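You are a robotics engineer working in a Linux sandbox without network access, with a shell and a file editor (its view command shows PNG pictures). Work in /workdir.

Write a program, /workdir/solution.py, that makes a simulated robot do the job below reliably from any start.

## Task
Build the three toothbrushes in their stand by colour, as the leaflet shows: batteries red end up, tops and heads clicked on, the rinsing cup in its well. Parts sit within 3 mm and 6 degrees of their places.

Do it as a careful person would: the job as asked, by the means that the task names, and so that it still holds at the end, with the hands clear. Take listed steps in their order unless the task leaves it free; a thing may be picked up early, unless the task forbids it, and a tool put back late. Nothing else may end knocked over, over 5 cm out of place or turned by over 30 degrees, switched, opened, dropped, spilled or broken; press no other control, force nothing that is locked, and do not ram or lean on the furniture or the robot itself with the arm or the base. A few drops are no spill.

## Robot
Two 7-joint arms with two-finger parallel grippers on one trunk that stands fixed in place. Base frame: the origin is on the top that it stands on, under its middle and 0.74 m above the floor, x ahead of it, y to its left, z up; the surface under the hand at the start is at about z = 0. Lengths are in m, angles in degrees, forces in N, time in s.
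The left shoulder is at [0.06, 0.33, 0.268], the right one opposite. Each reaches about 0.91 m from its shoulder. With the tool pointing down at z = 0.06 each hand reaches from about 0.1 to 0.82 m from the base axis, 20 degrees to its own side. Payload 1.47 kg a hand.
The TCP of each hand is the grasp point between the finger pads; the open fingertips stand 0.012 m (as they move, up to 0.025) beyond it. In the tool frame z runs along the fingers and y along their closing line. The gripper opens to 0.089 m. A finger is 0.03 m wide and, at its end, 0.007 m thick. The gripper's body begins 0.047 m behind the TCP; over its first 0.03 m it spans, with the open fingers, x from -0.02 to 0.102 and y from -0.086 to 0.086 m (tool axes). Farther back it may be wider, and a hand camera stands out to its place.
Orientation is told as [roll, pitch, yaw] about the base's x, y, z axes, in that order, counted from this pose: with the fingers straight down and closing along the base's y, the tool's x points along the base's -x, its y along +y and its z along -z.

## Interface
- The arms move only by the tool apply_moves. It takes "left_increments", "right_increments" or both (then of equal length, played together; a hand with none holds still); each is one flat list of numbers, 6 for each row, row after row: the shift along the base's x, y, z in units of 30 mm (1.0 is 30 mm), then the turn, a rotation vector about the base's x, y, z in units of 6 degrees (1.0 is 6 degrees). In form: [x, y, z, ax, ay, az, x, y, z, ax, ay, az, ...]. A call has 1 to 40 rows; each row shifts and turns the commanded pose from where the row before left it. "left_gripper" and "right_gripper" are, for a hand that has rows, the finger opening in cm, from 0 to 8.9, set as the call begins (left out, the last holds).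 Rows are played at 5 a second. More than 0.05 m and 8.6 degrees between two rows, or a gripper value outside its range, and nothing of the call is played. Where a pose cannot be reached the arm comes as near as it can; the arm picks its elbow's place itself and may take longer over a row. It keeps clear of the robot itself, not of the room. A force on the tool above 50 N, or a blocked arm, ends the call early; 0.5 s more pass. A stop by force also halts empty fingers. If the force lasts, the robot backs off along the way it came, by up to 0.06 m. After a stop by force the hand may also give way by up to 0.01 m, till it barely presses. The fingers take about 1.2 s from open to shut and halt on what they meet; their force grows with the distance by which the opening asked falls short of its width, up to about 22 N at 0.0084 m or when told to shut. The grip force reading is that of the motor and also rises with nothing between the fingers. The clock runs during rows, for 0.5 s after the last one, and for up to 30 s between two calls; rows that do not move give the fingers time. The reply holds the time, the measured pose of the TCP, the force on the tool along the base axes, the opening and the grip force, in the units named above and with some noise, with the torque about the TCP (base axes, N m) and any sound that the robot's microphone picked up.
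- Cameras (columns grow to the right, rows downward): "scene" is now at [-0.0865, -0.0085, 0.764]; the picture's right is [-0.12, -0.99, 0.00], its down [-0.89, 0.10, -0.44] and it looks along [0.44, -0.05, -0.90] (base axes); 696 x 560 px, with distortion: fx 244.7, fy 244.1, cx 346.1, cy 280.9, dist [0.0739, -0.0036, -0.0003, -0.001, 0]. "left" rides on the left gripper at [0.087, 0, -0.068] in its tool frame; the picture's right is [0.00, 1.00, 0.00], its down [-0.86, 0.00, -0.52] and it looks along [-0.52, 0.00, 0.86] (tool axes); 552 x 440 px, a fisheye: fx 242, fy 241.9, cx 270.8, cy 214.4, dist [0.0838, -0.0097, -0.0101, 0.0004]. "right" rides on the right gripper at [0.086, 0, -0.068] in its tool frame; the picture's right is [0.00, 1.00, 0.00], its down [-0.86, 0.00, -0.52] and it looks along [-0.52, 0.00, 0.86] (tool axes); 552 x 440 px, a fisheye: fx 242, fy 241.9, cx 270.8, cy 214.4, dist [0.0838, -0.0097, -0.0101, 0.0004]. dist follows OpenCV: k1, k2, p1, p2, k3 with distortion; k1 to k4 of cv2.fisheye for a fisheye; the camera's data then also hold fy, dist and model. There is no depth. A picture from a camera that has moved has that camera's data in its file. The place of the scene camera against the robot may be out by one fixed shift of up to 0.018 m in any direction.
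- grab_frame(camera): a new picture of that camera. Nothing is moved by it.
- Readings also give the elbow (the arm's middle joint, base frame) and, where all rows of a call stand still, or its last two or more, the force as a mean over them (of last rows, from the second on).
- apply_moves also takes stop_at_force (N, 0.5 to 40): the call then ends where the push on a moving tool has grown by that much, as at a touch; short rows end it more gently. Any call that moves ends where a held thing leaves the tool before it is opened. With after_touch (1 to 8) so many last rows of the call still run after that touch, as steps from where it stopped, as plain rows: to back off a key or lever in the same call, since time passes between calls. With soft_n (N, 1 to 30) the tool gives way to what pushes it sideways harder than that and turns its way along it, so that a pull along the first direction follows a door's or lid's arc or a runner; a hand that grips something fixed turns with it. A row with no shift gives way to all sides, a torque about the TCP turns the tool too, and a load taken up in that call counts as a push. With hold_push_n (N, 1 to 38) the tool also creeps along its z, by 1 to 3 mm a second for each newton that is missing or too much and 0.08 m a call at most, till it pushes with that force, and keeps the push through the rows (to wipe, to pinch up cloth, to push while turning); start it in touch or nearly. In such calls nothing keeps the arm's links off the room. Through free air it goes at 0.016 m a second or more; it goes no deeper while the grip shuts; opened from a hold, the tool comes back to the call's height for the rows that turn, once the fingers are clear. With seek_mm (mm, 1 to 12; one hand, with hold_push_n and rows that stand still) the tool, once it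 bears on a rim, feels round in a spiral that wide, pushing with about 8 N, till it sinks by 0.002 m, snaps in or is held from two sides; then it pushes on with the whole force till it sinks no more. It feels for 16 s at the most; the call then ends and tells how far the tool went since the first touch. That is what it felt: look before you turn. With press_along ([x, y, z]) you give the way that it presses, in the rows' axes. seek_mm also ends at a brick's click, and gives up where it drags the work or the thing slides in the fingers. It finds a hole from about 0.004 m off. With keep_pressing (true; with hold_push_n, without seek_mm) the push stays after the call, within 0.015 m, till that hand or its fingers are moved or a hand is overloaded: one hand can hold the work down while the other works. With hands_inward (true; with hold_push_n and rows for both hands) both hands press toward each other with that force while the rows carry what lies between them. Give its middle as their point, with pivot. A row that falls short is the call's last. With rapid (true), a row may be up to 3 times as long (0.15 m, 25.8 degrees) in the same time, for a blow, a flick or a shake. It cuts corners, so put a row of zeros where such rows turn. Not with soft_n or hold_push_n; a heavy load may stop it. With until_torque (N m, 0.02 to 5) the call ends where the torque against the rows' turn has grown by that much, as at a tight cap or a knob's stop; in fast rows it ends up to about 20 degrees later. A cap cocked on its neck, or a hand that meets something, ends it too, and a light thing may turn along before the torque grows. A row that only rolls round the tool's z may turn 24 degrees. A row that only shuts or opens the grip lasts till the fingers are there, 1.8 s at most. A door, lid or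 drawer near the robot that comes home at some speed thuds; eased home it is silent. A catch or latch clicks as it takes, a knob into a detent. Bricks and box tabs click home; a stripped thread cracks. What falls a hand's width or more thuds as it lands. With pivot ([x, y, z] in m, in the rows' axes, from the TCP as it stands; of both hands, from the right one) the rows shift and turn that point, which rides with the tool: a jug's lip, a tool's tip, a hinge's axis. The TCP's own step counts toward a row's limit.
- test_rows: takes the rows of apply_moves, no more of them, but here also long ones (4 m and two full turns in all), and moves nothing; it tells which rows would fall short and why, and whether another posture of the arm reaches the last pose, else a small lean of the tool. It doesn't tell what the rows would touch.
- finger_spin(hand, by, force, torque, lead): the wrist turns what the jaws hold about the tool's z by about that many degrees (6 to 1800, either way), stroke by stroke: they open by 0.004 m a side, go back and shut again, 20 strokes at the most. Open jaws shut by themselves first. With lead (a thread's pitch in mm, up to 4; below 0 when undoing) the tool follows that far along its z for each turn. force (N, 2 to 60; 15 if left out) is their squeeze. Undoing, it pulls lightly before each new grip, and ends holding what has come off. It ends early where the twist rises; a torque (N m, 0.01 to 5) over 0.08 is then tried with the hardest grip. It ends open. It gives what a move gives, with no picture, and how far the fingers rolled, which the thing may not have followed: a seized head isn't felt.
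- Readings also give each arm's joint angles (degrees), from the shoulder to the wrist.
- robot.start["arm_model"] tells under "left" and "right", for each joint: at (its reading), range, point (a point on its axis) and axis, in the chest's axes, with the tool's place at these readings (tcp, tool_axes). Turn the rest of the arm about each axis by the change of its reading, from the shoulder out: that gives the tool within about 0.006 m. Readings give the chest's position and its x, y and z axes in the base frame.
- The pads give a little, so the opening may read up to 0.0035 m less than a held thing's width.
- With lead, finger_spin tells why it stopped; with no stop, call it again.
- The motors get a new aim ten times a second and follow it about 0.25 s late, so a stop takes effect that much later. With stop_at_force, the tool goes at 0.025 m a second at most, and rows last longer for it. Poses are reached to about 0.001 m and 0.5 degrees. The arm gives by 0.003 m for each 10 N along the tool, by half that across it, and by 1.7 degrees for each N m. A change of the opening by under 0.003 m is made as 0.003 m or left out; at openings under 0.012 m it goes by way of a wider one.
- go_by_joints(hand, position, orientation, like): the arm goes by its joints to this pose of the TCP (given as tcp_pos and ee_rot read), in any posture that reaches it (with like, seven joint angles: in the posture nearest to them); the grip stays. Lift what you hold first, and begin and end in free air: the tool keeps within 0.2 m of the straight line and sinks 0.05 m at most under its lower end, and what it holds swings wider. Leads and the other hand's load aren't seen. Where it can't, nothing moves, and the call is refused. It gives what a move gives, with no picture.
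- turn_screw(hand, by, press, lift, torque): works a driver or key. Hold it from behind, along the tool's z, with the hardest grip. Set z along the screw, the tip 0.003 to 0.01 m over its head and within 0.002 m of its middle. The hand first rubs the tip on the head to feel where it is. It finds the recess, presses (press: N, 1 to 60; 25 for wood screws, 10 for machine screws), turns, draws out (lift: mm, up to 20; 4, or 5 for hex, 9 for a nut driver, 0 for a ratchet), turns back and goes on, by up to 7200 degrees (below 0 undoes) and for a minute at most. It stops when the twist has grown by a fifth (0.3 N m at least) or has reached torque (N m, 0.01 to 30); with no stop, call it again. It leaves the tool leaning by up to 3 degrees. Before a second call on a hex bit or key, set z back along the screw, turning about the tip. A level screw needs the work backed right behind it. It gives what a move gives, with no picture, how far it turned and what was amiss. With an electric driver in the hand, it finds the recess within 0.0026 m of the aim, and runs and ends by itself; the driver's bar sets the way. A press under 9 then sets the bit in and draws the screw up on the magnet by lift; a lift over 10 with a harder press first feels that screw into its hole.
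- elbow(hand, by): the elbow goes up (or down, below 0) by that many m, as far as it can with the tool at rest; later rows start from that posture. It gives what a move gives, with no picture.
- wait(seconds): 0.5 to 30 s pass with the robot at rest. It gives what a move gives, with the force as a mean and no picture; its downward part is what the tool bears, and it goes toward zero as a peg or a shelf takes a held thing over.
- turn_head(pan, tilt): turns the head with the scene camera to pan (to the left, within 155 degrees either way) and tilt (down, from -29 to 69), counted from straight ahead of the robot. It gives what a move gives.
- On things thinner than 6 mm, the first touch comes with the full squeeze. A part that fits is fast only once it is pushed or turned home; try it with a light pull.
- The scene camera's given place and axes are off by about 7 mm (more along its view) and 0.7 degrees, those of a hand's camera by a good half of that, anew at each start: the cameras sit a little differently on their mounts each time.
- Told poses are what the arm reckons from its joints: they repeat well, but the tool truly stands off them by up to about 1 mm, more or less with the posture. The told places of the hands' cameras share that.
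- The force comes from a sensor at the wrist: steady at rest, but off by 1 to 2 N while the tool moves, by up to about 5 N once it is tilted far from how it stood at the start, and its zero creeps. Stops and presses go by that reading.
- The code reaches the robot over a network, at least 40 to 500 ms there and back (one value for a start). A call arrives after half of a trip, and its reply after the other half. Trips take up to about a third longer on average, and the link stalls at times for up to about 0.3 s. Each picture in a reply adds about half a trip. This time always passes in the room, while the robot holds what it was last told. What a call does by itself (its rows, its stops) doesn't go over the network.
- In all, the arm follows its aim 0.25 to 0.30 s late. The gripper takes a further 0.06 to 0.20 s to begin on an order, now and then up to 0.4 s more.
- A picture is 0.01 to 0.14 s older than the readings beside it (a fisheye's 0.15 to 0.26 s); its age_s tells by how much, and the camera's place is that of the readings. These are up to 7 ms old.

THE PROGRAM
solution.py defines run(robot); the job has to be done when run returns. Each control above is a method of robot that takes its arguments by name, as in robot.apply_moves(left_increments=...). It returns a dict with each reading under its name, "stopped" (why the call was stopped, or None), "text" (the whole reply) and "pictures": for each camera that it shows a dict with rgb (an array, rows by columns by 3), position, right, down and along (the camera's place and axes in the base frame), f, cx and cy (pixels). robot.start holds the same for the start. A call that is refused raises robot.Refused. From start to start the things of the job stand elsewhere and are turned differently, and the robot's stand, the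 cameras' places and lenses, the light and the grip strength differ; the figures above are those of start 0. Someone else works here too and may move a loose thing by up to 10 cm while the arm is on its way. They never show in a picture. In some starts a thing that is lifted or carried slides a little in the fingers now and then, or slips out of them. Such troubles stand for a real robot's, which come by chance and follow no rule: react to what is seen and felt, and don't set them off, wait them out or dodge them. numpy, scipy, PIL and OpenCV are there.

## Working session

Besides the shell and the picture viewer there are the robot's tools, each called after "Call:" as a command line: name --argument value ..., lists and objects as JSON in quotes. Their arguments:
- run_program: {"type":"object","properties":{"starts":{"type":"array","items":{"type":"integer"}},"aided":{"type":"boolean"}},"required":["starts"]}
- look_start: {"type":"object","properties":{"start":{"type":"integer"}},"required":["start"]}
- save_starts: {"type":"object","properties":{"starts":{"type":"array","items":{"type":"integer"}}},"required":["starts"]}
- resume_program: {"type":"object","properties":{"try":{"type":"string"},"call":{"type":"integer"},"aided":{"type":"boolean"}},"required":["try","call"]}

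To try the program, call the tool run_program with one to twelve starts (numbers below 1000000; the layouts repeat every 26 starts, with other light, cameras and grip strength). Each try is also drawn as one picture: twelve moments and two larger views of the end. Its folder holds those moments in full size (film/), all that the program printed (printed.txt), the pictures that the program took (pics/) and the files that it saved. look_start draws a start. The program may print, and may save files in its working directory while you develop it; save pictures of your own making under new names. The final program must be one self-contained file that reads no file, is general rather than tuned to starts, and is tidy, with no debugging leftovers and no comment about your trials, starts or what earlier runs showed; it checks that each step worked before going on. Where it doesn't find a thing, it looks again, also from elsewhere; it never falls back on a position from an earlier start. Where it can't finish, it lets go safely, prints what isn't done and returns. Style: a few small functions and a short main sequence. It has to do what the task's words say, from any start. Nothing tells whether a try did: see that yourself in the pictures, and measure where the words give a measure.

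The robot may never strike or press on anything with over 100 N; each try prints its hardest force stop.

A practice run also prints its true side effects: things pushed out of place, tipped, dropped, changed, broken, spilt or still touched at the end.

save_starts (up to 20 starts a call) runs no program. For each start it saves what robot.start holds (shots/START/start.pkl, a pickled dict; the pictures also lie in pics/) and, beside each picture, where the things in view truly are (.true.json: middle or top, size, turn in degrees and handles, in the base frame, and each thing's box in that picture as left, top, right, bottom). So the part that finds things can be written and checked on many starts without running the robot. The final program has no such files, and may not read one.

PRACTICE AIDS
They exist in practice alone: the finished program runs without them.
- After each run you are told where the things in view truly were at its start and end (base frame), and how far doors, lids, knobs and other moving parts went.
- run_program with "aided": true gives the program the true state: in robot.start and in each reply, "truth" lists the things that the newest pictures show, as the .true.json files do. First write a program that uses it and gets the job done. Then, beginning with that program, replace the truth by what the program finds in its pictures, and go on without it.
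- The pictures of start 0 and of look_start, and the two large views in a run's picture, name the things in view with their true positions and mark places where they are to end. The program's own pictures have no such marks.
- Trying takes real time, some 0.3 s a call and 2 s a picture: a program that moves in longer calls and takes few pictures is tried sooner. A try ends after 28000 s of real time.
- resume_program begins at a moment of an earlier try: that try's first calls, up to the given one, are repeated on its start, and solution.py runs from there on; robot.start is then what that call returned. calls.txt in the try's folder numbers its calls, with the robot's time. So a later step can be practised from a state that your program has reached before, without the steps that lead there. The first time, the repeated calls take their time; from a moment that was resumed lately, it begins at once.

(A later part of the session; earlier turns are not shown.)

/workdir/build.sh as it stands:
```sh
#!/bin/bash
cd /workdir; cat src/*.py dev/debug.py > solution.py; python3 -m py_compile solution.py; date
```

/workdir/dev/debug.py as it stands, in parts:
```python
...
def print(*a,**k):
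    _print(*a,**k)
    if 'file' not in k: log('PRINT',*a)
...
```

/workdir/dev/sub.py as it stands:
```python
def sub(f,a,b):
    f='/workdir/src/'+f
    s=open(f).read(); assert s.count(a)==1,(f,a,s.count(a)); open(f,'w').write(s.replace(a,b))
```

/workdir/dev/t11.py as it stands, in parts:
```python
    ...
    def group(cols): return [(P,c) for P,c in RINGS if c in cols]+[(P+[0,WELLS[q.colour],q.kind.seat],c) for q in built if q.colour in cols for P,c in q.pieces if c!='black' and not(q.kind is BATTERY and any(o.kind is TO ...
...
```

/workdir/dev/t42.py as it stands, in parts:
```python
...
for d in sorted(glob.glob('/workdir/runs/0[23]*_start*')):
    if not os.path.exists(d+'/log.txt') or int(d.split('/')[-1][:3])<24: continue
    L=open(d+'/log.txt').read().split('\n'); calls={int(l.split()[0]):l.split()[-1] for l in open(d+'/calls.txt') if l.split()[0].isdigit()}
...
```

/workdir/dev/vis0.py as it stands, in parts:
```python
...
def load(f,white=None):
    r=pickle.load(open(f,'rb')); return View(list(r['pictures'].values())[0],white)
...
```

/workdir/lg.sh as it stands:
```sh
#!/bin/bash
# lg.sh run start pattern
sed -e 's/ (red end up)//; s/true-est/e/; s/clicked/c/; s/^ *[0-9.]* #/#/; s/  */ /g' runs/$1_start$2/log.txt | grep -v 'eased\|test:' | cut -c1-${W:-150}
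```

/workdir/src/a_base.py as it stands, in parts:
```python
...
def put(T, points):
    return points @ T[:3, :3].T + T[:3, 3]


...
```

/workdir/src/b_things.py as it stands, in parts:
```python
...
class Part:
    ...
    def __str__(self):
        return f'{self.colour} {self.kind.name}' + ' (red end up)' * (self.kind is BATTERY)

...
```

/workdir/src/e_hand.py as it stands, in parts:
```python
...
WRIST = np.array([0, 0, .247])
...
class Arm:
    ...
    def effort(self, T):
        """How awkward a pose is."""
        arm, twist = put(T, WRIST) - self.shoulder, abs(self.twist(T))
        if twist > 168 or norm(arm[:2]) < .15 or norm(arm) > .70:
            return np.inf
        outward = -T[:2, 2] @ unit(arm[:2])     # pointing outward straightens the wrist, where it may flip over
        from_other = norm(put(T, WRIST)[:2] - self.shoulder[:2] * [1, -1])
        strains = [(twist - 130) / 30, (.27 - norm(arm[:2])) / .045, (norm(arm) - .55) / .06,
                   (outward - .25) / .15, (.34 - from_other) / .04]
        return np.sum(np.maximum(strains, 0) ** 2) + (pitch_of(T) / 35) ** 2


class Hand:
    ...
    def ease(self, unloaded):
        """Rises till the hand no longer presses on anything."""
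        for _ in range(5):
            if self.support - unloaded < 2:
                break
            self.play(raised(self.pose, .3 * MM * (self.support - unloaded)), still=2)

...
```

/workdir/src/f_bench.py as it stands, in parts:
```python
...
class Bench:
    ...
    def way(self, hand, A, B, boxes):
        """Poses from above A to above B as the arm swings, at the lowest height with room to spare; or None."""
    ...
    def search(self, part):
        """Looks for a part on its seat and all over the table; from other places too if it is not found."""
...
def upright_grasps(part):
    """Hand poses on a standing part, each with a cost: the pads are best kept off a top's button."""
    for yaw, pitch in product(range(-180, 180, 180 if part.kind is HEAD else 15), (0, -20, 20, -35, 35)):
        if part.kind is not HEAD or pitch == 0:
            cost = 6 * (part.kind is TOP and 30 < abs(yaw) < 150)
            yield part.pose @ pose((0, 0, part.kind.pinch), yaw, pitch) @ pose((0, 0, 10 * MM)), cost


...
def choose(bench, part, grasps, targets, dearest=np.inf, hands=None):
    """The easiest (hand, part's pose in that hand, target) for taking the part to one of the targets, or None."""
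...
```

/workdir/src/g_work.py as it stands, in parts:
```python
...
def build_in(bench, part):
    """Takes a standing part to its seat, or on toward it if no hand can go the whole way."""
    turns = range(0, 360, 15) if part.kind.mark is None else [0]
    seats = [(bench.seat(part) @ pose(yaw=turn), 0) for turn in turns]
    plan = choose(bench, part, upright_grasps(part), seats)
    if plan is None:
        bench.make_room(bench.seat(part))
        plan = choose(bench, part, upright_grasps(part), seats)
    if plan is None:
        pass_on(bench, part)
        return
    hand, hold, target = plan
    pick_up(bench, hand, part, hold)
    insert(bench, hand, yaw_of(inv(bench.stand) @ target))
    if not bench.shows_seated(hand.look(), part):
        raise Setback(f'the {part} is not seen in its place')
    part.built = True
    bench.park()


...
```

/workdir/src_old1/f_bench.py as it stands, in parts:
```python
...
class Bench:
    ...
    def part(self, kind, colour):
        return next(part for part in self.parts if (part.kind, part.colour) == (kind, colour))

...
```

View /workdir/v.png

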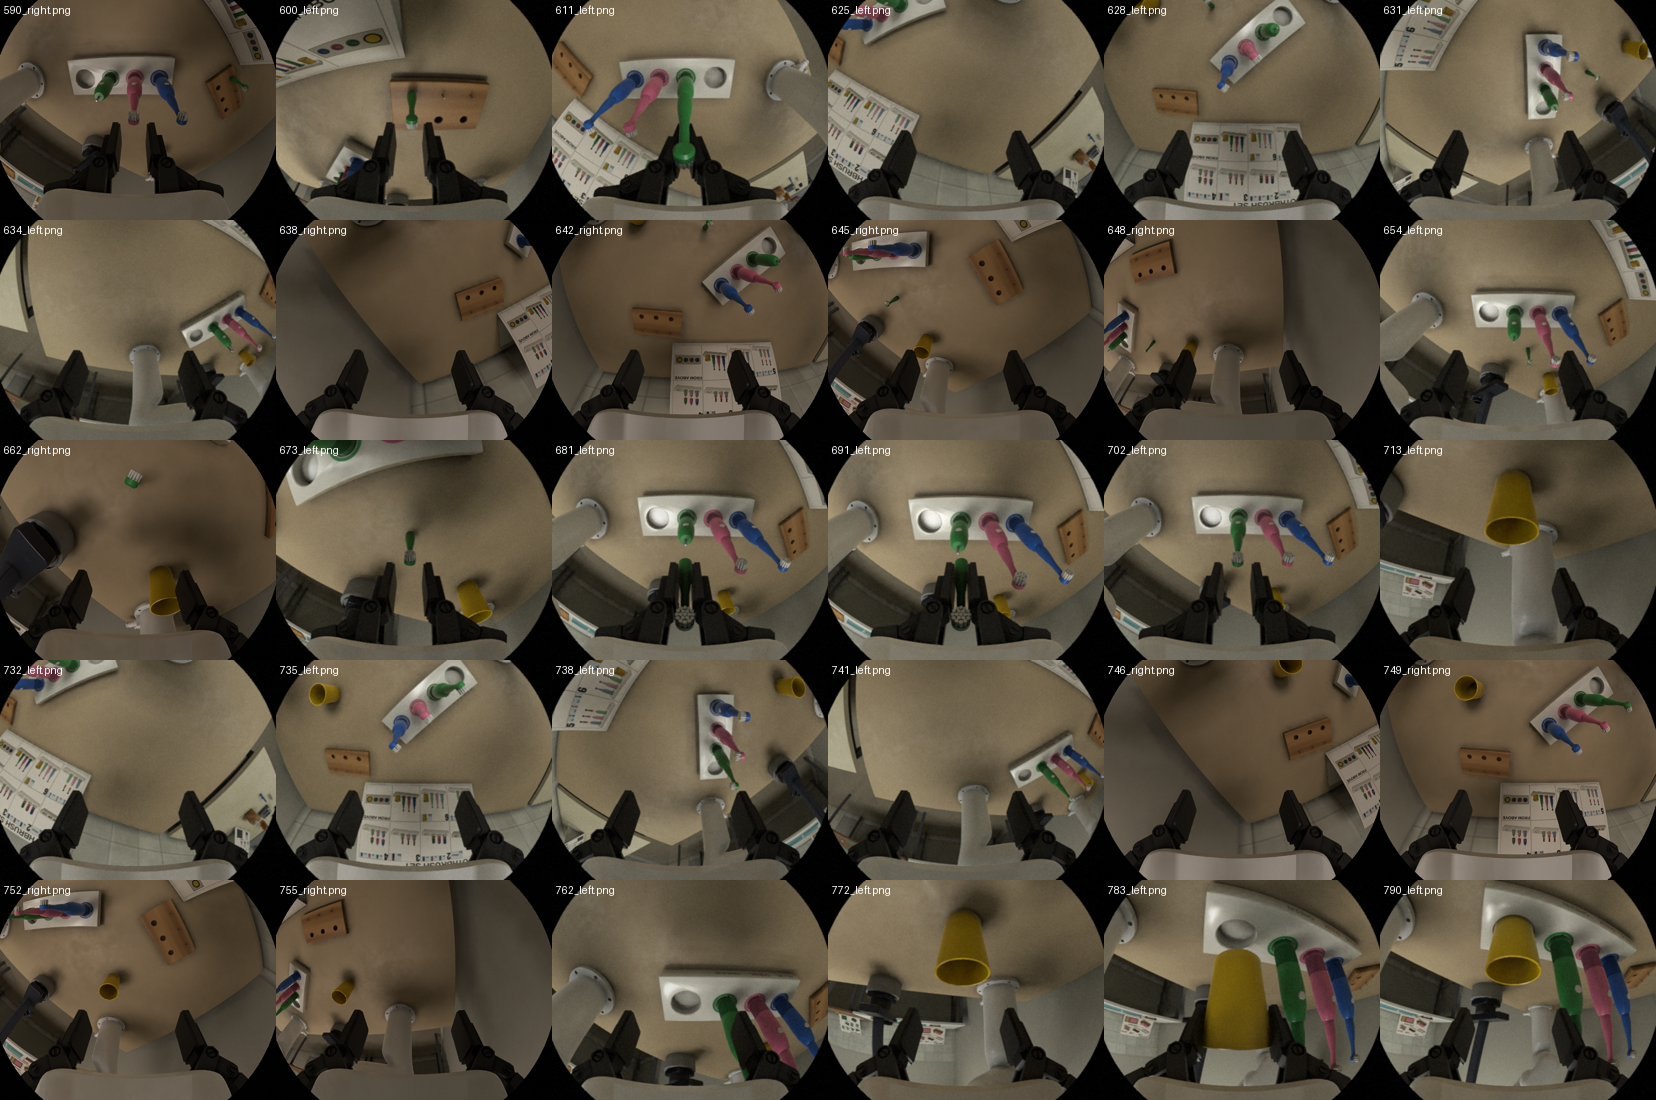

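```bash
cd /workdir && cp solution.py final_v2.py && ./build.sh
```

```text
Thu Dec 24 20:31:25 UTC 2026
```

Call:
run_program --starts '[1001,1003,1007]' --aided true

```text
start 1001: the program ran to its end; ended at 1789 s after 1086 calls; force stops 0; side effects: none; picture: runs/041_start1001/film.png
truly, at the start (base frame, m): toothbrush stand middle [0.231, -0.013, 0.015], turned -164.0 degrees; rinsing cup middle [0.147, -0.463, 0.041], turned -26.0 degrees; blue brush grip middle [0.385, 0.176, 0.037], turned -74.0 degrees; battery middle [0.187, -0.127, 0.025], turned 129.0 degrees; pink brush grip middle [0.403, 0.328, 0.037], turned 44.0 degrees; battery middle [0.386, -0.47, 0.025], turned 18.0 degrees; green brush grip middle [0.482, -0.125, 0.037], turned -173.0 degrees; battery middle [0.221, -0.389, 0.025], turned -31.0 degrees; blue motor top middle [0.483, 0.258, 0.014], turned 3.0 degrees; blue brush head middle [0.473, -0.287, 0.054], turned -95.0 degrees; pink motor top middle [0.461, 0.077, 0.014], turned -4.0 degrees; pink brush head middle [0.468, -0.337, 0.054], turned -95.0 degrees; green motor top middle [0.297, 0.166, 0.014], turned 62.0 degrees; green brush head middle [0.477, -0.237, 0.054], turned -95.0 degrees; parts block middle [0.447, -0.285, 0.016], turned -95.0 degrees; leaflet middle [0.652, -0.157, 0.133], turned -97.0 degrees
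truly, at the end (base frame, m): toothbrush stand middle [0.231, -0.014, 0.015], turned -164.0 degrees; rinsing cup middle [0.145, -0.043, 0.051], turned -84.0 degrees; blue brush grip middle [0.326, 0.009, 0.047], turned -102.0 degrees; pink brush grip middle [0.268, -0.008, 0.047], turned -24.0 degrees; green brush grip middle [0.211, -0.023, 0.047], turned -142.0 degrees; blue motor top middle [0.326, 0.009, 0.113], turned -163.0 degrees; blue brush head middle [0.325, 0.011, 0.171], turned -164.0 degrees; pink motor top middle [0.268, -0.008, 0.113], turned -164.0 degrees; pink brush head middle [0.268, -0.006, 0.171], turned -165.0 degrees; green motor top middle [0.211, -0.023, 0.113], turned -163.0 degrees; green brush head middle [0.211, -0.022, 0.171], turned -163.0 degrees; parts block middle [0.446, -0.284, 0.016], turned -95.0 degrees
the green top slipped out of the fingers; looking again
the green top slipped out of the fingers; looking again
the pink head has slid in the fingers and may have turned; looking again
the pink head has slid in the fingers and may have turned; looking again
the green head has slid in the fingers and may have turned; looking again
the green head has slid in the fingers and may have turned; looking again
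the toothbrushes are built and the cup is in its well

start 1003: the program ran to its end; ended at 1124 s after 665 calls; force stops 0; side effects: none; picture: runs/041_start1003/film.png
truly, at the start (base frame, m): toothbrush stand middle [0.298, 0.16, 0.015], turned 117.0 degrees; rinsing cup middle [0.187, -0.115, 0.041], turned -82.0 degrees; blue brush grip middle [0.461, 0.307, 0.037], turned -172.0 degrees; battery middle [0.431, 0.236, 0.025], turned -32.0 degrees; pink brush grip middle [0.149, 0.474, 0.037], turned 108.0 degrees; battery middle [0.43, -0.303, 0.025], turned -74.0 degrees; green brush grip middle [0.448, 0.118, 0.037], turned 117.0 degrees; battery middle [0.199, -0.173, 0.025], turned -126.0 degrees; blue motor top middle [0.394, 0.466, 0.014], turned -144.0 degrees; blue brush head middle [0.423, -0.15, 0.054], turned -107.0 degrees; pink motor top middle [0.375, 0.346, 0.014], turned -164.0 degrees; pink brush head middle [0.408, -0.198, 0.054], turned -107.0 degrees; green motor top middle [0.275, 0.422, 0.014], turned -22.0 degrees; green brush head middle [0.437, -0.102, 0.054], turned -107.0 degrees; leaflet middle [0.609, 0.114, 0.133], turned -91.0 degrees; parts block middle [0.398, -0.143, 0.016], turned -107.0 degrees
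truly, at the end (base frame, m): toothbrush stand middle [0.298, 0.16, 0.015], turned 117.0 degrees; rinsing cup middle [0.253, 0.238, 0.051], turned -57.0 degrees; blue brush grip middle [0.338, 0.071, 0.047], turned 160.0 degrees; pink brush grip middle [0.31, 0.125, 0.047], turned -1.0 degrees; green brush grip middle [0.284, 0.177, 0.047], turned 116.0 degrees; blue motor top middle [0.338, 0.071, 0.113], turned 117.0 degrees; blue brush head middle [0.339, 0.072, 0.171], turned 117.0 degrees; pink motor top middle [0.31, 0.125, 0.113], turned 118.0 degrees; pink brush head middle [0.312, 0.125, 0.171], turned 117.0 degrees; green motor top middle [0.284, 0.177, 0.113], turned 117.0 degrees; green brush head middle [0.286, 0.178, 0.171], turned 117.0 degrees
the toothbrushes are built and the cup is in its well

start 1007: the program ran to its end; ended at 1952 s after 970 calls; force stops 0; side effects: none; picture: runs/041_start1007/film.png
truly, at the start (base frame, m): toothbrush stand middle [0.273, 0.11, 0.015], turned 134.0 degrees; rinsing cup middle [0.135, -0.193, 0.041], turned 158.0 degrees; blue brush grip middle [0.453, 0.239, 0.037], turned -173.0 degrees; battery middle [0.292, -0.084, 0.025], turned -147.0 degrees; pink brush grip middle [0.192, 0.379, 0.037], turned -141.0 degrees; battery middle [0.238, -0.059, 0.025], turned -41.0 degrees; green brush grip middle [0.285, 0.316, 0.037], turned 105.0 degrees; battery middle [0.339, -0.292, 0.025], turned -5.0 degrees; blue motor top middle [0.416, 0.482, 0.014], turned -61.0 degrees; blue brush head middle [0.497, -0.168, 0.054], turned -96.0 degrees; pink motor top middle [0.391, 0.302, 0.014], turned 179.0 degrees; pink brush head middle [0.492, -0.218, 0.054], turned -96.0 degrees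; green motor top middle [0.438, 0.415, 0.014], turned 89.0 degrees; green brush head middle [0.503, -0.119, 0.054], turned -96.0 degrees; parts block middle [0.471, -0.166, 0.016], turned -96.0 degrees; leaflet middle [0.66, 0.094, 0.133], turned -91.0 degrees
truly, at the end (base frame, m): toothbrush stand middle [0.273, 0.11, 0.015], turned 134.0 degrees; rinsing cup middle [0.208, 0.173, 0.051], turned -153.0 degrees; blue brush grip middle [0.338, 0.037, 0.047], turned 155.0 degrees; pink brush grip middle [0.297, 0.08, 0.047], turned 157.0 degrees; green brush grip middle [0.255, 0.123, 0.047], turned 50.0 degrees; blue motor top middle [0.338, 0.037, 0.113], turned 134.0 degrees; blue brush head middle [0.34, 0.038, 0.171], turned 134.0 degrees; pink motor top middle [0.297, 0.08, 0.113], turned 133.0 degrees; pink brush head middle [0.298, 0.081, 0.171], turned 132.0 degrees; green motor top middle [0.255, 0.123, 0.113], turned 135.0 degrees; green brush head middle [0.256, 0.124, 0.171], turned 135.0 degrees
the blue top slipped out of the fingers; looking again
the fingers did not close on the pink top; looking again
the green top slipped out of the fingers; looking again
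the pink head has slid in the fingers and may have turned; looking again
the left hand did not get where it was going; looking again
the toothbrushes are built and the cup is in its well
```

```bash
cd /workdir && W=170 ./lg.sh 041 1001 | grep -n "head\|net slide\|felt\|PRINT" | grep -v "seated\|relocated" | cut -c1-140 | tail -50; echo; W=230 ./lg.sh 041 1007 | grep -A14 "PLAN yellow cup" | head -40
```

```text
81:#401 PRINT the green top slipped out of the fingers; looking again
91:#469 PRINT the green top slipped out of the fingers; looking again
120:#622 PLAN blue head right cost 6.8 from (47.3 -28.6 6.2) tw 11 p -0 to (32.6 1.2 17.8) tw 126 p -0
124:#638 felt foot (321.5 9.2 148.9) Fz -0.1 o 13.2
125:#639 net slide -0.5
133:#656 PLAN pink head right cost 3.1 from (46.8 -33.5 6.2) tw 4 p -0 to (26.8 -0.6 17.8) tw 132 p -0
137:#673 felt foot (264.2 -8.2 149.3) Fz 0.0 o 12.5
138:#674 net slide -2.3
139:#674 PRINT the pink head has slid in the fingers and may have turned; looking again
140:#676 PLAN pink head right cost 0.5 from (26.3 -0.8 28.6) tw 132 p -0 to (32.0 -12.0 4.7) tw 129 p -0
142:#711 fallen pink head 0.35 taken False (320.5 -122.2 -20.2) (0.0 0.0) e (1.2 5.0 19.7) tilt 0 dyaw -134
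143:#711 found pink head (319.7 -119.4 0.0) (0.0 0.0) e (0.4 -2.1 -0.5) tilt 0 dyaw -2
146:#725 faced pink head 0.91 (319.7 -119.4 0.0) e (0.4 -2.1 -0.5) tilt 0 dyaw -1
147:#726 PLAN pink head right cost 2.6 from (32.0 -11.9 4.4) tw 126 p -0 to (26.7 -0.6 17.8) tw 131 p -0
151:#747 felt foot (264.1 -7.2 149.9) Fz 0.3 o 12.9
152:#748 net slide -2.5
153:#748 PRINT the pink head has slid in the fingers and may have turned; looking again
154:#750 PLAN pink head right cost 0.5 from (26.4 -0.8 28.5) tw 132 p -0 to (32.0 -12.0 4.6) tw 129 p -0
156:#785 fallen pink head 0.79 taken False (320.4 -119.0 -1.4) (0.0 0.0) e (3.0 0.8 0.9) tilt 0 dyaw -113
157:#785 found pink head (320.3 -119.3 0.0) (0.0 0.0) e (0.7 -2.2 -0.5) tilt 0 dyaw -4
160:#799 faced pink head 0.90 (320.3 -119.3 0.0) e (0.6 -2.2 -0.5) tilt 0 dyaw -1
161:#800 PLAN pink head right cost 2.6 from (32.0 -11.9 4.4) tw 132 p -0 to (26.7 -0.6 17.8) tw 131 p -0
165:#821 felt foot (263.8 -7.1 149.8) Fz 0.2 o 13.2
166:#822 net slide -0.5
174:#840 PLAN green head right cost 3.1 from (47.7 -23.6 6.2) tw 18 p -0 to (21.0 -2.3 17.8) tw 138 p -0
178:#861 felt foot (205.7 -24.1 149.1) Fz 0.1 o 12.9
179:#862 net slide -2.5
180:#862 PRINT the green head has slid in the fingers and may have turned; looking again
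181:#864 PLAN green head right cost 0.6 from (20.6 -2.5 28.5) tw 138 p -0 to (32.0 -12.1 4.6) tw 128 p -0
183:#899 fallen green head 0.30 taken False (322.7 -123.2 -31.1) (0.0 0.0) e (0.8 4.4 30.6) tilt 0 dyaw -96
184:#899 found green head (320.3 -119.5 0.0) (0.0 0.0) e (1.0 -1.9 -0.5) tilt 0 dyaw -7
187:#913 faced green head 0.94 (320.3 -119.5 0.0) e (0.7 -2.0 -0.5) tilt 0 dyaw 0
188:#914 PLAN green head left cost 2.6 from (32.0 -12.0 4.4) tw -30 p -0 to (21.0 -2.3 17.8) tw -7 p -0
192:#931 felt foot (206.6 -23.7 149.7) Fz 0.4 o 12.9
193:#932 net slide -2.8
194:#932 PRINT the green head has slid in the fingers and may have turned; looking again
195:#934 PLAN green head left cost 0.6 from (20.5 -2.4 28.6) tw -7 p -0 to (32.0 -12.0 4.7) tw -1 p -0
197:#969 fallen green head 0.83 taken False (321.3 -121.2 -1.3) (0.0 0.0) e (1.4 2.0 0.8) tilt 0 dyaw -106
198:#969 found green head (321.3 -121.2 0.0) (0.0 0.0) e (0.9 -2.1 -0.5) tilt 0 dyaw 5
201:#983 faced green head 0.96 (321.3 -121.2 0.0) e (1.1 -2.0 -0.5) tilt 0 dyaw 0
202:#984 PLAN green head left cost 2.6 from (32.1 -12.1 4.4) tw 2 p -0 to (21.0 -2.3 17.8) tw -7 p -0
206:#1003 felt foot (207.1 -23.3 149.4) Fz 0.4 o 13.5
207:#1004 net slide -0.3
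231:#1086 PRINT the toothbrushes are built and the cup is in its well

#852 PLAN yellow cup left cost 7.7 from (14.1 -18.8 7.3) tw 112 p -35 to (21.2 17.7 8.3) tw 67 p -35
#858 relocated yellow cup 0.76 (136.0 -192.7 0.0) e (-1.0 -0.3 0.0) tilt 0
#863 txt: left hand out of reach, approached as far as the arm can: row 3 (row 3: the arm would meet the other arm; short by 0.029 m and 0.0 degrees)
#863 PRINT the left hand did not get where it was going; looking again
#864 txt: left hand out of reach, approached as far as the arm can: row 1 (row 1: the arm would meet the other arm; short by 0.018 m and 0.0 degrees)
#865 PLAN yellow cup left cost 3.3 from (14.0 -18.9 24.6) tw 112 p -35 to (20.4 -19.6 7.3) tw 105 p -35
#866 txt: the right upper arm leant on something, up to 5 N
#868 set foot (199.5 -199.9 3.1) Fz -0.3 o 57.1
#900 fallen yellow cup 0.74 taken True (235.7 -170.7 -2.4) (0.0 0.0) e (-1.7 -0.3 2.4) tilt 0
#909 stand 0.91 (1.8 0.7) -0.1
#909 seated yellow cup 0.00 0.00 (209.9 172.9 10.0) e (24.1 -343.9 -10.0) tilt 0
#910 PLAN yellow cup left cost 6.7 from (24.1 -16.9 7.1) tw 72 p -35 to (21.3 17.8 8.3) tw 67 p -35
#916 relocated yellow cup 0.76 (232.4 -171.6 -2.4) e (1.6 0.6 2.4) tilt 0
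#926 held 0.89 o 57.1 slid (2.2 1.8 3.2) e (-1.4 -1.2 0.2) tilt 0
#926 stand 0.90 (-0.8 1.2) 0.0
#933 lowered foot (209.1 173.3 10.6) Fz -0.4 o 57.1
#937 stand 0.88 (-0.1 0.3) -0.1
#937 seated yellow cup 0.56 1.00 (207.8 172.4 9.0) e (0.2 0.6 1.0) tilt 0
#947 stand 0.71 (0.2 -2.5) 0.8
#947 seated blue head 0.66 0.16 (340.3 37.5 133.7) e (-2.1 -1.3 0.8) tilt 0 dyaw -1
#954 stand 0.72 (0.6 0.1) -0.5
#954 seated pink head 0.65 0.23 (298.9 80.0 133.7) e (-2.7 -0.7 0.8) tilt 0 dyaw -2
#961 stand 0.79 (0.6 0.6) -0.5
#961 seated green head 0.65 0.20 (257.8 123.6 134.4) e (-3.6 -1.3 0.1) tilt 0 dyaw 1
#970 stand 0.88 (-0.8 0.2) 0.2
#970 seated yellow cup 0.68 1.00 (209.8 172.7 9.3) e (-1.8 0.3 0.7) tilt 0
```

```bash
cd /workdir && grep -H "leant\|txt:.*other arm" runs/0[234]*/log.txt | sed 's|runs/||; s|/log.txt||; s/  */ /g' | cut -c1-190 | tail -40; grep -n "866\|86[0-9] " runs/041_start1007/calls.txt | head -12
```

```text
031_start60:2089.0 #1201 txt: right hand out of reach, approached as far as the arm can: row 1 (row 1: the arm would meet the other arm; short by 0.012 m and 1.0 degrees)
041_start1007:1745.8 #863 txt: left hand out of reach, approached as far as the arm can: row 3 (row 3: the arm would meet the other arm; short by 0.029 m and 0.0 degrees)
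041_start1007:1747.0 #864 txt: left hand out of reach, approached as far as the arm can: row 1 (row 1: the arm would meet the other arm; short by 0.018 m and 0.0 degrees)
041_start1007:1749.0 #866 txt: the right upper arm leant on something, up to 5 N
860:860 1739.4 s apply_moves
861:861 1741.5 s apply_moves
862:862 1744.1 s apply_moves
863:863 1745.8 s apply_moves
864:864 1747.0 s apply_moves
865:865 1747.6 s test_rows
866:866 1749.0 s go_by_joints
867:867 1750.1 s apply_moves
868:868 1758.2 s apply_moves
869:869 1760.4 s apply_moves
```

```bash
cd /workdir && grep -h "PLAN" runs/0[234]*/log.txt | sed 's/ (red end up)//' | python3 -c "
import sys,re,collections
import numpy as np
L=set()
for l in sys.stdin:
    m=re.search(r'PLAN (\w+) (\w+) (left|right) cost (\S+) from \((\S+) (\S+) (\S+)\) tw (\S+) p (\S+) to \((\S+) (\S+) (\S+)\) tw (\S+) p (\S+)',l)
    c,k,h=m.groups()[:3]; v=list(map(float,m.groups()[3:]))
    s=np.array([6,-33 if h=='left' else 33])
    d1=np.linalg.norm(np.array(v[1:3])-s); d2=np.linalg.norm(np.array(v[6:8])-s)
    if min(d1,d2)<27: L.add((round(min(d1,d2)),'from' if d1<d2 else 'to',k,h,round(v[0]),round(v[5] if d1<d2 else v[10])))
print(len(L)); print(sorted(L)[:70])
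"
```

```text
22
[(16, 'from', 'cup', 'left', 3, -35), (16, 'from', 'cup', 'left', 8, -35), (17, 'to', 'cup', 'right', 19, 0), (17, 'to', 'cup', 'right', 24, 0), (17, 'to', 'cup', 'right', 30, 0), (18, 'to', 'top', 'left', 9, -35), (18, 'to', 'top', 'left', 9, 35), (18, 'to', 'top', 'left', 10, 35), (20, 'to', 'battery', 'left', 11, 40), (22, 'from', 'battery', 'left', 4, 20), (22, 'to', 'cup', 'right', 17, -20), (22, 'to', 'cup', 'right', 18, -20), (24, 'from', 'cup', 'left', 7, -35), (24, 'to', 'cup', 'right', 7, 0), (25, 'from', 'battery', 'right', 4, -40), (25, 'from', 'cup', 'left', 2, 20), (25, 'to', 'cup', 'right', 7, 0), (25, 'to', 'top', 'left', 1, 20), (26, 'from', 'cup', 'left', 1, -20), (26, 'from', 'top', 'right', 2, 20), (26, 'to', 'battery', 'right', 1, 20), (26, 'to', 'top', 'left', 2, 20)]
```

```bash
cd /workdir && grep -H "PLAN" runs/02[4-9]*/log.txt runs/03[25]*/log.txt runs/041*/log.txt | sed 's/ (red end up)//' | python3 -c "
import sys,re,collections
import numpy as np
L={}; lay=set()
for l in sys.stdin:
    st=int(re.search(r'start(\d+)',l).group(1))%26; lay.add(st)
    m=re.search(r'PLAN (\w+) (\w+) (left|right) cost (\S+) from \((\S+) (\S+) (\S+)\) tw (\S+) p (\S+) to \((\S+) (\S+) (\S+)\) tw (\S+) p (\S+)',l)
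    c,k,h=m.groups()[:3]; v=list(map(float,m.groups()[3:]))
    s=np.array([6,-33 if h=='left' else 33])
    d1=np.linalg.norm(np.array(v[1:3])-s); d2=np.linalg.norm(np.array(v[6:8])-s)
    if (v[0]>7 or min(d1,d2)<25) and v[8]>7: L[(st,c,k)]=f'{h[0]} c{v[0]:.0f} from {v[1]:.0f},{v[2]:.0f} tw{v[4]:.0f} p{v[5]:.0f} d{d1:.0f} to {v[6]:.0f},{v[7]:.0f} tw{v[9]:.0f} d{d2:.0f}'
print(sorted(lay))
for k in sorted(L): print(*k,L[k])
"; cat dev/plan.py | head -50
```

```text
[0, 1, 2, 3, 4, 5, 6, 7, 8, 9, 10, 11, 12, 13, 14, 15, 16, 17, 18, 19, 21, 22, 23]
0 blue head l c8 from 40,-18 tw-124 p-0 d37 to 13,8 tw-44 d42
6 blue head r c8 from 44,-18 tw28 p-0 d63 to 31,17 tw55 d29
8 blue head r c7 from 41,-18 tw-148 p-0 d62 to 30,7 tw10 d36
8 yellow cup r c24 from 32,24 tw140 p-0 d28 to 16,19 tw150 d17
10 blue head l c10 from 47,-18 tw37 p-0 d43 to 33,22 tw24 d61
11 blue head r c8 from 32,-21 tw41 p-0 d60 to 29,15 tw66 d29
19 blue head r c7 from 50,-17 tw-153 p-0 d66 to 34,4 tw9 d41
19 yellow cup l c7 from 24,-17 tw72 p-35 d24 to 21,18 tw67 d53
21 blue head r c7 from 47,-30 tw12 p-0 d76 to 26,-14 tw-152 d51
23 blue head r c11 from 47,-27 tw-10 p-0 d73 to 10,-16 tw-17 d49
23 blue top l c9 from 32,32 tw81 p-35 d70 to 11,-15 tw102 d18
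from off import *
import off
from lay import truth
class Rb:
    Refused=KeyError
    def __init__(s,n): s.start=pickle.load(open(f'/workdir/shots/{n}/start.pkl','rb'))
    def test_rows(s,**k): return {'text':'every row is in reach'}
def bench_of(s):
    T=truth(s); b=Bench(Rb(s)); b.stand=true_stand(T)
    g=lambda n:[t for t in T if n in t['name']]
    t=(g('block') or [dict(centre=[.5,-.4],yaw=-90)])[0]; b.block=pose((*t['centre'][:2],0),t['yaw']+90)
    t=g('leaflet')[0]; b.leaflet=pose((*t['centre'][:2],0),t['yaw']+90)@pose((-.068,0,0))
    bats=g('battery')
    for p in b.parts:
        L=bats if p.kind is BATTERY else [t for t in g(NAME[p.kind.name]) if p.kind is CUP or p.colour in t['name']]
        if not L: continue
        t=L.pop(0); c=np.array(t['centre'])
        p.pose=pose((*c[:2],PEG*(p.kind is HEAD)),t['yaw']+90) if t['tilt']<20 else lying_pose(p.kind,c-.008*pose(yaw=t['yaw'])[:3,0],t['yaw'])
    for h in b.hands: h.pose=h.rest; h.joints=h.arm.posture(h.rest); h.opening=OPEN
    return b
OUT=[]
def DEBUG_plan(part,cost,hand,hold,T):
    a,e=part.pose@inv(hold),T@inv(hold); w=B.way(hand,raised(a,HOVER),raised(e,.04),boxes_of(part.kind.width,part,hold))
    ob=B.obstacles(part); worst=max(crowding(x,boxes_of(part.kind.width,part,hold),ob) for x in w) if w else -1
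    OUT.append((cost,worst,f'{part.colour[0]}-{part.kind.name} {hand.side[0]} c{cost:.1f} w{worst:.1f} p{pitch_of(a):.0f}>{pitch_of(e):.0f}'+(' table' if T[2,3]<.009 or not upright(T) else '')))
off.DEBUG_plan=DEBUG_plan
def pu(bench,hand,part,hold): global CUR; CUR=part
def sd(bench,hand,T): CUR.pose=T
off.pick_up=pu; off.set_down=sd; off.insert=lambda *a:None; off.turn_to_front=lambda *a:None
Bench.shows_seated=lambda *a:True; Bench.face_top=Bench.face_head=lambda *a:1; Hand.look=lambda s:None; Bench.park=lambda *a:None; Bench.make_room=lambda *a:print("  room")
if __name__=='__main__':
  for s in map(int,sys.argv[1:]):
    B=bench_of(s); OUT.clear(); t=time.time()
    for p in B.parts:
        if p.pose is None: print(s,'missing',p); p.built=True; p.pose=B.seat(p); continue
        try: place(B,p)
        except Setback as e: print(s,'FAIL',e); p.built=True
    print(s,len(OUT),f'{time.time()-t:.0f}s',' | '.join(o[2] for o in OUT if o[0]>4.5 or o[1]>1 or o[1]<0 or 'table' in o[2] and 'top' not in o[2]),flush=True)
```

```bash
cd /workdir && W=150 ./lg.sh 041 1007 | grep -A8 "PLAN green head"; grep -h "held" runs/0[234]*/log.txt | awk '{print $4}' | sort -n | head -30 | tr '\n' ' '; python3 - <<'EOF'
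from PIL import Image
import glob,json,numpy as np
a=json.load(open('runs/040_start1007/pics/611_left.json'))
c=sorted(glob.glob('runs/041_start1007/pics/*_left.json'),key=lambda f:np.linalg.norm(np.subtract(json.load(open(f))['position'],a['position'])))[:2]
print(c,[json.load(open(f))['position'] for f in c],a['position'])
W=Image.new('RGB',(1500,680))
for i,f in enumerate(['runs/040_start1007/pics/611_left.json']+c):
    W.paste(Image.open(f[:-4]+'png').crop((145,80,395,420)).resize((500,680),Image.BICUBIC),(500*i,0))
W.save('v.png')
EOF
```

```text
#810 PLAN green head left cost 5.0 from (50.5 -11.8 6.2) tw 39 p -0 to (25.7 12.3 17.8) tw -89 p -0
#816 relocated green head 0.90 (505.2 -119.3 18.0) e (0.3 1.0 -0.5) tilt 0 dyaw 0
#826 held 0.79 o 13.2 slid (2.4 1.3 -0.9) e (-3.1 -1.2 -0.3) tilt 1 dyaw -0
#826 stand 0.87 (0.5 0.0) 0.1
#833 felt foot (254.1 126.5 150.0) Fz -0.2 o 13.2
#834 net slide -1.4
#836 held 0.82 o 13.2 slid (1.0 1.0 0.0) e (-4.1 -2.3 0.7) tilt 1 dyaw -0
#836 stand 0.85 (-0.1 0.1) 0.0
#838 lowered foot (257.4 122.8 145.2) Fz 0.1 o 13.2
heard: heard: heard: heard: heard: heard: heard: heard: heard: heard: heard: heard: heard: heard: heard: heard: stopped stopped stopped stopped stopped stopped stopped stopped stopped stopped stopped stopped stopped stopped ['runs/041_start1007/pics/891_left.json', 'runs/041_start1007/pics/913_left.json'] [[0.1958, 0.0635, 0.3006], [0.1924, 0.0609, 0.3156]] [0.1935, 0.0653, 0.301]
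```

View /workdir/v.png

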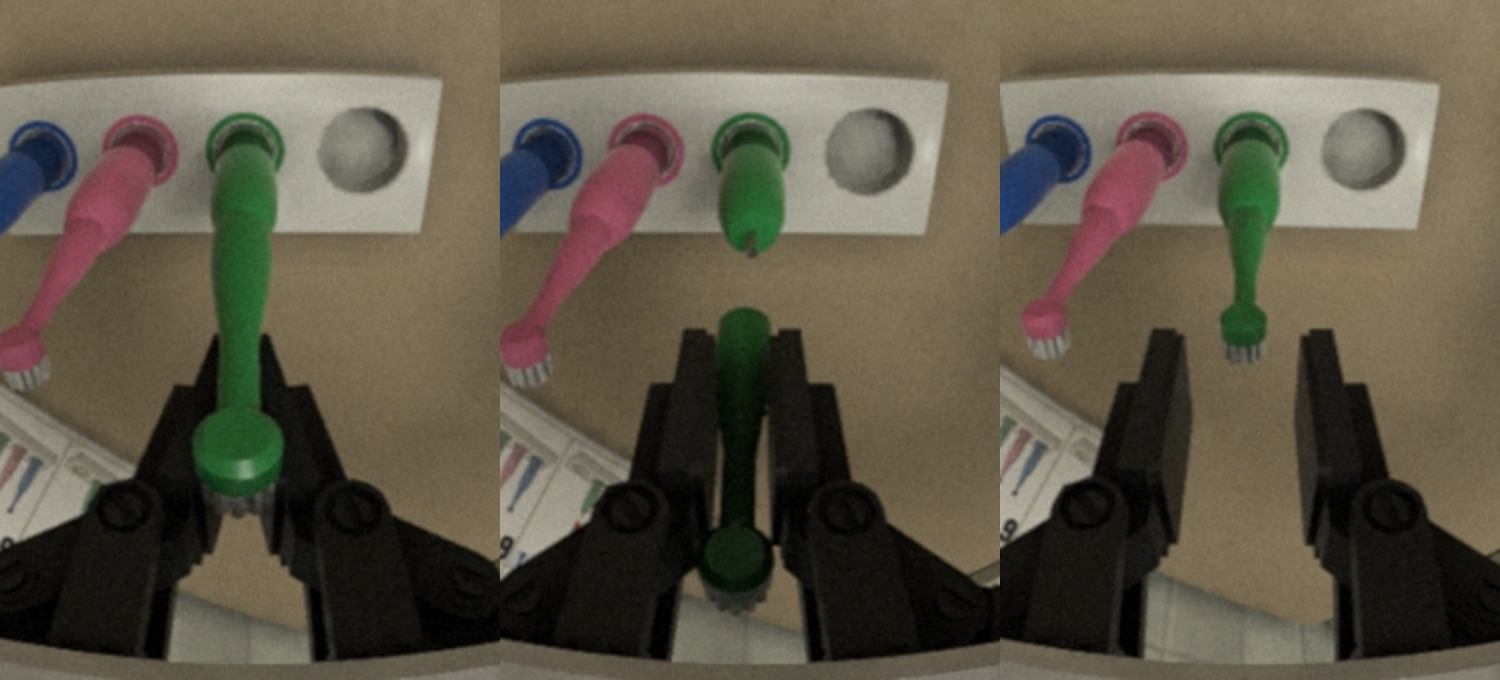

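```bash
cd /workdir && cp -r src src_old6 && cd dev && (python3 plan.py $(seq 0 25) > /tmp/before.txt 2>&1 &) ; sleep 3; cd /workdir/dev && python3 - <<'EOF'
from sub import sub
sub('e_hand.py',"""        from_other = norm(put(T, WRIST)[:2] - self.shoulder[:2] * [1, -1])
        strains = [(twist - 130) / 30, (.27 - norm(arm[:2])) / .045, (norm(arm) - .55) / .06,
                   (outward - .25) / .15, (.34 - from_other) / .04]
""","""        wrist_room, tip_room = norm(np.array([put(T, WRIST), T[:3, 3]])[:, :2] - self.shoulder[:2] * [1, -1], axis=1)
        strains = [(twist - 130) / 30, (.27 - norm(arm[:2])) / .045, (norm(arm) - .55) / .06,
                   (outward - .25) / .15, (.34 - wrist_room) / .04, (.26 - tip_room) / .02]
""")
sub('e_hand.py','''"""How awkward a pose is."""''','''"""How awkward a pose is: for the wrist, for the arm's reach and for its room beside the other arm."""''')
sub('g_work.py','''"""Takes a standing part to its seat, or on toward it if no hand can go the whole way."""''','''"""Takes a standing part to its seat, or on toward it if no hand can go the whole way with ease."""''')
sub('g_work.py',"""    plan = choose(bench, part, upright_grasps(part), seats)
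    if plan is None:
        bench.make_room""","""    plan = choose(bench, part, upright_grasps(part), seats, dearest=np.inf if part.handled else 15)
    if plan is None and part.handled:
        bench.make_room""")
EOF
sed -i 's/^def pu(bench,hand,part,hold): global CUR; CUR=part/def pu(bench,hand,part,hold): global CUR; CUR=part; part.handled=True/' plan.py
python3 plan.py $(seq 0 25) > /tmp/after.txt 2>&1; sleep 5; cut -c1-200 /tmp/before.txt > /tmp/b; cut -c1-200 /tmp/after.txt > /tmp/a; diff <(sed 's/ [0-9]*s / /' /tmp/before.txt) <(sed 's/ [0-9]*s / /' /tmp/after.txt) | cut -c1-420; wc -l /tmp/before.txt /tmp/after.txt
```

```text
   9 /tmp/before.txt
   9 /tmp/after.txt
  18 total
```

```bash
cd /workdir && cat /tmp/after.txt; cat lay.py | head -20; ls shots
```

```text
Traceback (most recent call last):
  File "/workdir/dev/plan.py", line 33, in <module>
    B=bench_of(s); OUT.clear(); t=time.time()
  File "/workdir/dev/plan.py", line 9, in bench_of
    T=truth(s); b=Bench(Rb(s)); b.stand=true_stand(T)
  File "/workdir/lay.py", line 6, in truth
    for t in json.load(open(f'shots/{s}/pics/000_{c}.true.json'))['things']:
                       ~~~~^^^^^^^^^^^^^^^^^^^^^^^^^^^^^^^^^^^^^
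FileNotFoundError: [Errno 2] No such file or directory: 'shots/0/pics/000_scene.true.json'
import json,glob,numpy as np,cv2,pickle
from PIL import Image
def truth(s):
    out={}
    for c in ('scene','left','right'):
        for t in json.load(open(f'shots/{s}/pics/000_{c}.true.json'))['things']:
            out[(t['name'],tuple(t['centre']))]=t
    return list(out.values())
if __name__=='__main__':
  tiles=[]
  for s in range(26):
    T=truth(s)
    d=pickle.load(open(f'shots/{s}/start.pkl','rb'))
    print(s,len(T),d['left_tcp_pos'],d['right_tcp_pos'],d['head pan, tilt'])
    im=np.full((330,500,3),255,np.uint8)
    P=lambda x,y:(int(250-y*400),int(320-x*400))
    for t in T:
        n=t['name'];c=t['centre'];sz=t['size'];a=np.radians(t['yaw'])
        col=(255,0,0) if 'battery' in n else (0,0,255) if 'blue' in n else (0,160,0) if 'green' in n else (255,100,200) if 'pink' in n else (0,0,0)
        if 'top' in n: sz=[0.074,0.03]
0
1
10
11
12
13
14
15
16
17
18
19
2
20
21
22
23
24
25
3
4
5
6
7
8
9
```

```bash
cd /workdir && mv src src_new && cp -r src_old6 src && (PYTHONPATH=dev python3 dev/plan.py $(seq 0 25) > /tmp/before.txt 2>&1 &) ; sleep 6; cd /workdir && rm -r src && mv src_new src && PYTHONPATH=dev python3 dev/plan.py $(seq 0 25) > /tmp/after.txt 2>&1; sleep 20; diff <(sed 's/ [0-9]*s / /' /tmp/before.txt) <(sed 's/ [0-9]*s / /' /tmp/after.txt) | cut -c1-420; wc -l /tmp/before.txt /tmp/after.txt; grep -c tip_room src/e_hand.py
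```

```text
  6 /tmp/before.txt
  6 /tmp/after.txt
 12 total
2
```

```bash
cd /workdir && cat /tmp/after.txt; sed -i 's/^import off$/import off\noff.DEBUG_seen=off.DEBUG_foot=lambda *a:None/' dev/plan.py; head -4 dev/plan.py
```

```text
Traceback (most recent call last):
  File "/workdir/dev/plan.py", line 1, in <module>
    from off import *
  File "/workdir/dev/off.py", line 3, in <module>
    import numpy as np,cv2
ModuleNotFoundError: No module named 'cv2'
from off import *
import off
off.DEBUG_seen=off.DEBUG_foot=lambda *a:None
from lay import truth
```

```bash
cd /workdir && mv src src_new && cp -r src_old6 src && (python3 dev/plan.py $(seq 0 25) > /tmp/before.txt 2>&1 &) ; sleep 6; cd /workdir && rm -r src && mv src_new src && python3 dev/plan.py $(seq 0 25) > /tmp/after.txt 2>&1; sleep 20; diff <(sed 's/ [0-9]*s / /' /tmp/before.txt) <(sed 's/ [0-9]*s / /' /tmp/after.txt) | cut -c1-420; wc -l /tmp/before.txt /tmp/after.txt; grep -c tip_room src/e_hand.py
```

```text
Still running in the background as job /tmp/bash_jobs.1000/834b42a900e0 (pid 11308).
```

```bash
cat /tmp/bash_jobs.1000/834b42a900e0/stdout
```

```text
9c9
< 8 16 b-head r c6.8 w0.0 p-0>-0 | p-head r c4.8 w0.0 p-0>-0 | y-cup r c19.2 w0.0 p-0>-0
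---
> 8 17 b-head r c6.8 w0.0 p-0>-0 | p-head r c4.8 w0.0 p-0>-0 | y-cup r c3.5 w0.0 p-20>-20 table | y-cup r c43.6 w0.2 p-0>-0
20c20
< 19 17 b-head r c7.3 w0.0 p-0>-0 | g-head l c4.7 w0.0 p-0>-0 | y-cup l c7.9 w0.0 p-35>-35
---
> 19 18 b-head r c7.3 w0.0 p-0>-0 | g-head l c4.7 w0.0 p-0>-0 | y-cup r c3.9 w0.0 p-20>-20 table
24c24
< 23 17 b-top l c9.9 w0.0 p35>35 | b-head r c10.2 w0.0 p-0>-0 | p-head r c4.7 w0.0 p-0>-0
---
> 23 17 b-top r c16.7 w0.0 p20>20 | b-head r c10.2 w0.0 p-0>-0 | p-head r c4.7 w0.0 p-0>-0
26c26
< 25 17 p-top r c8.4 w0.0 p-35>59 table | b-head l c6.8 w0.0 p-0>-0 | y-cup r c6.7 w0.0 p-0>-0
---
> 25 17 p-top r c8.4 w0.0 p-35>59 table | b-head l c6.8 w0.0 p-0>-0 | y-cup r c7.2 w0.0 p-0>-0
  26 /tmp/before.txt
  26 /tmp/after.txt
  52 total
2
```

```bash
cd /workdir && ./build.sh
```

```text
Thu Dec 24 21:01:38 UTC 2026
```

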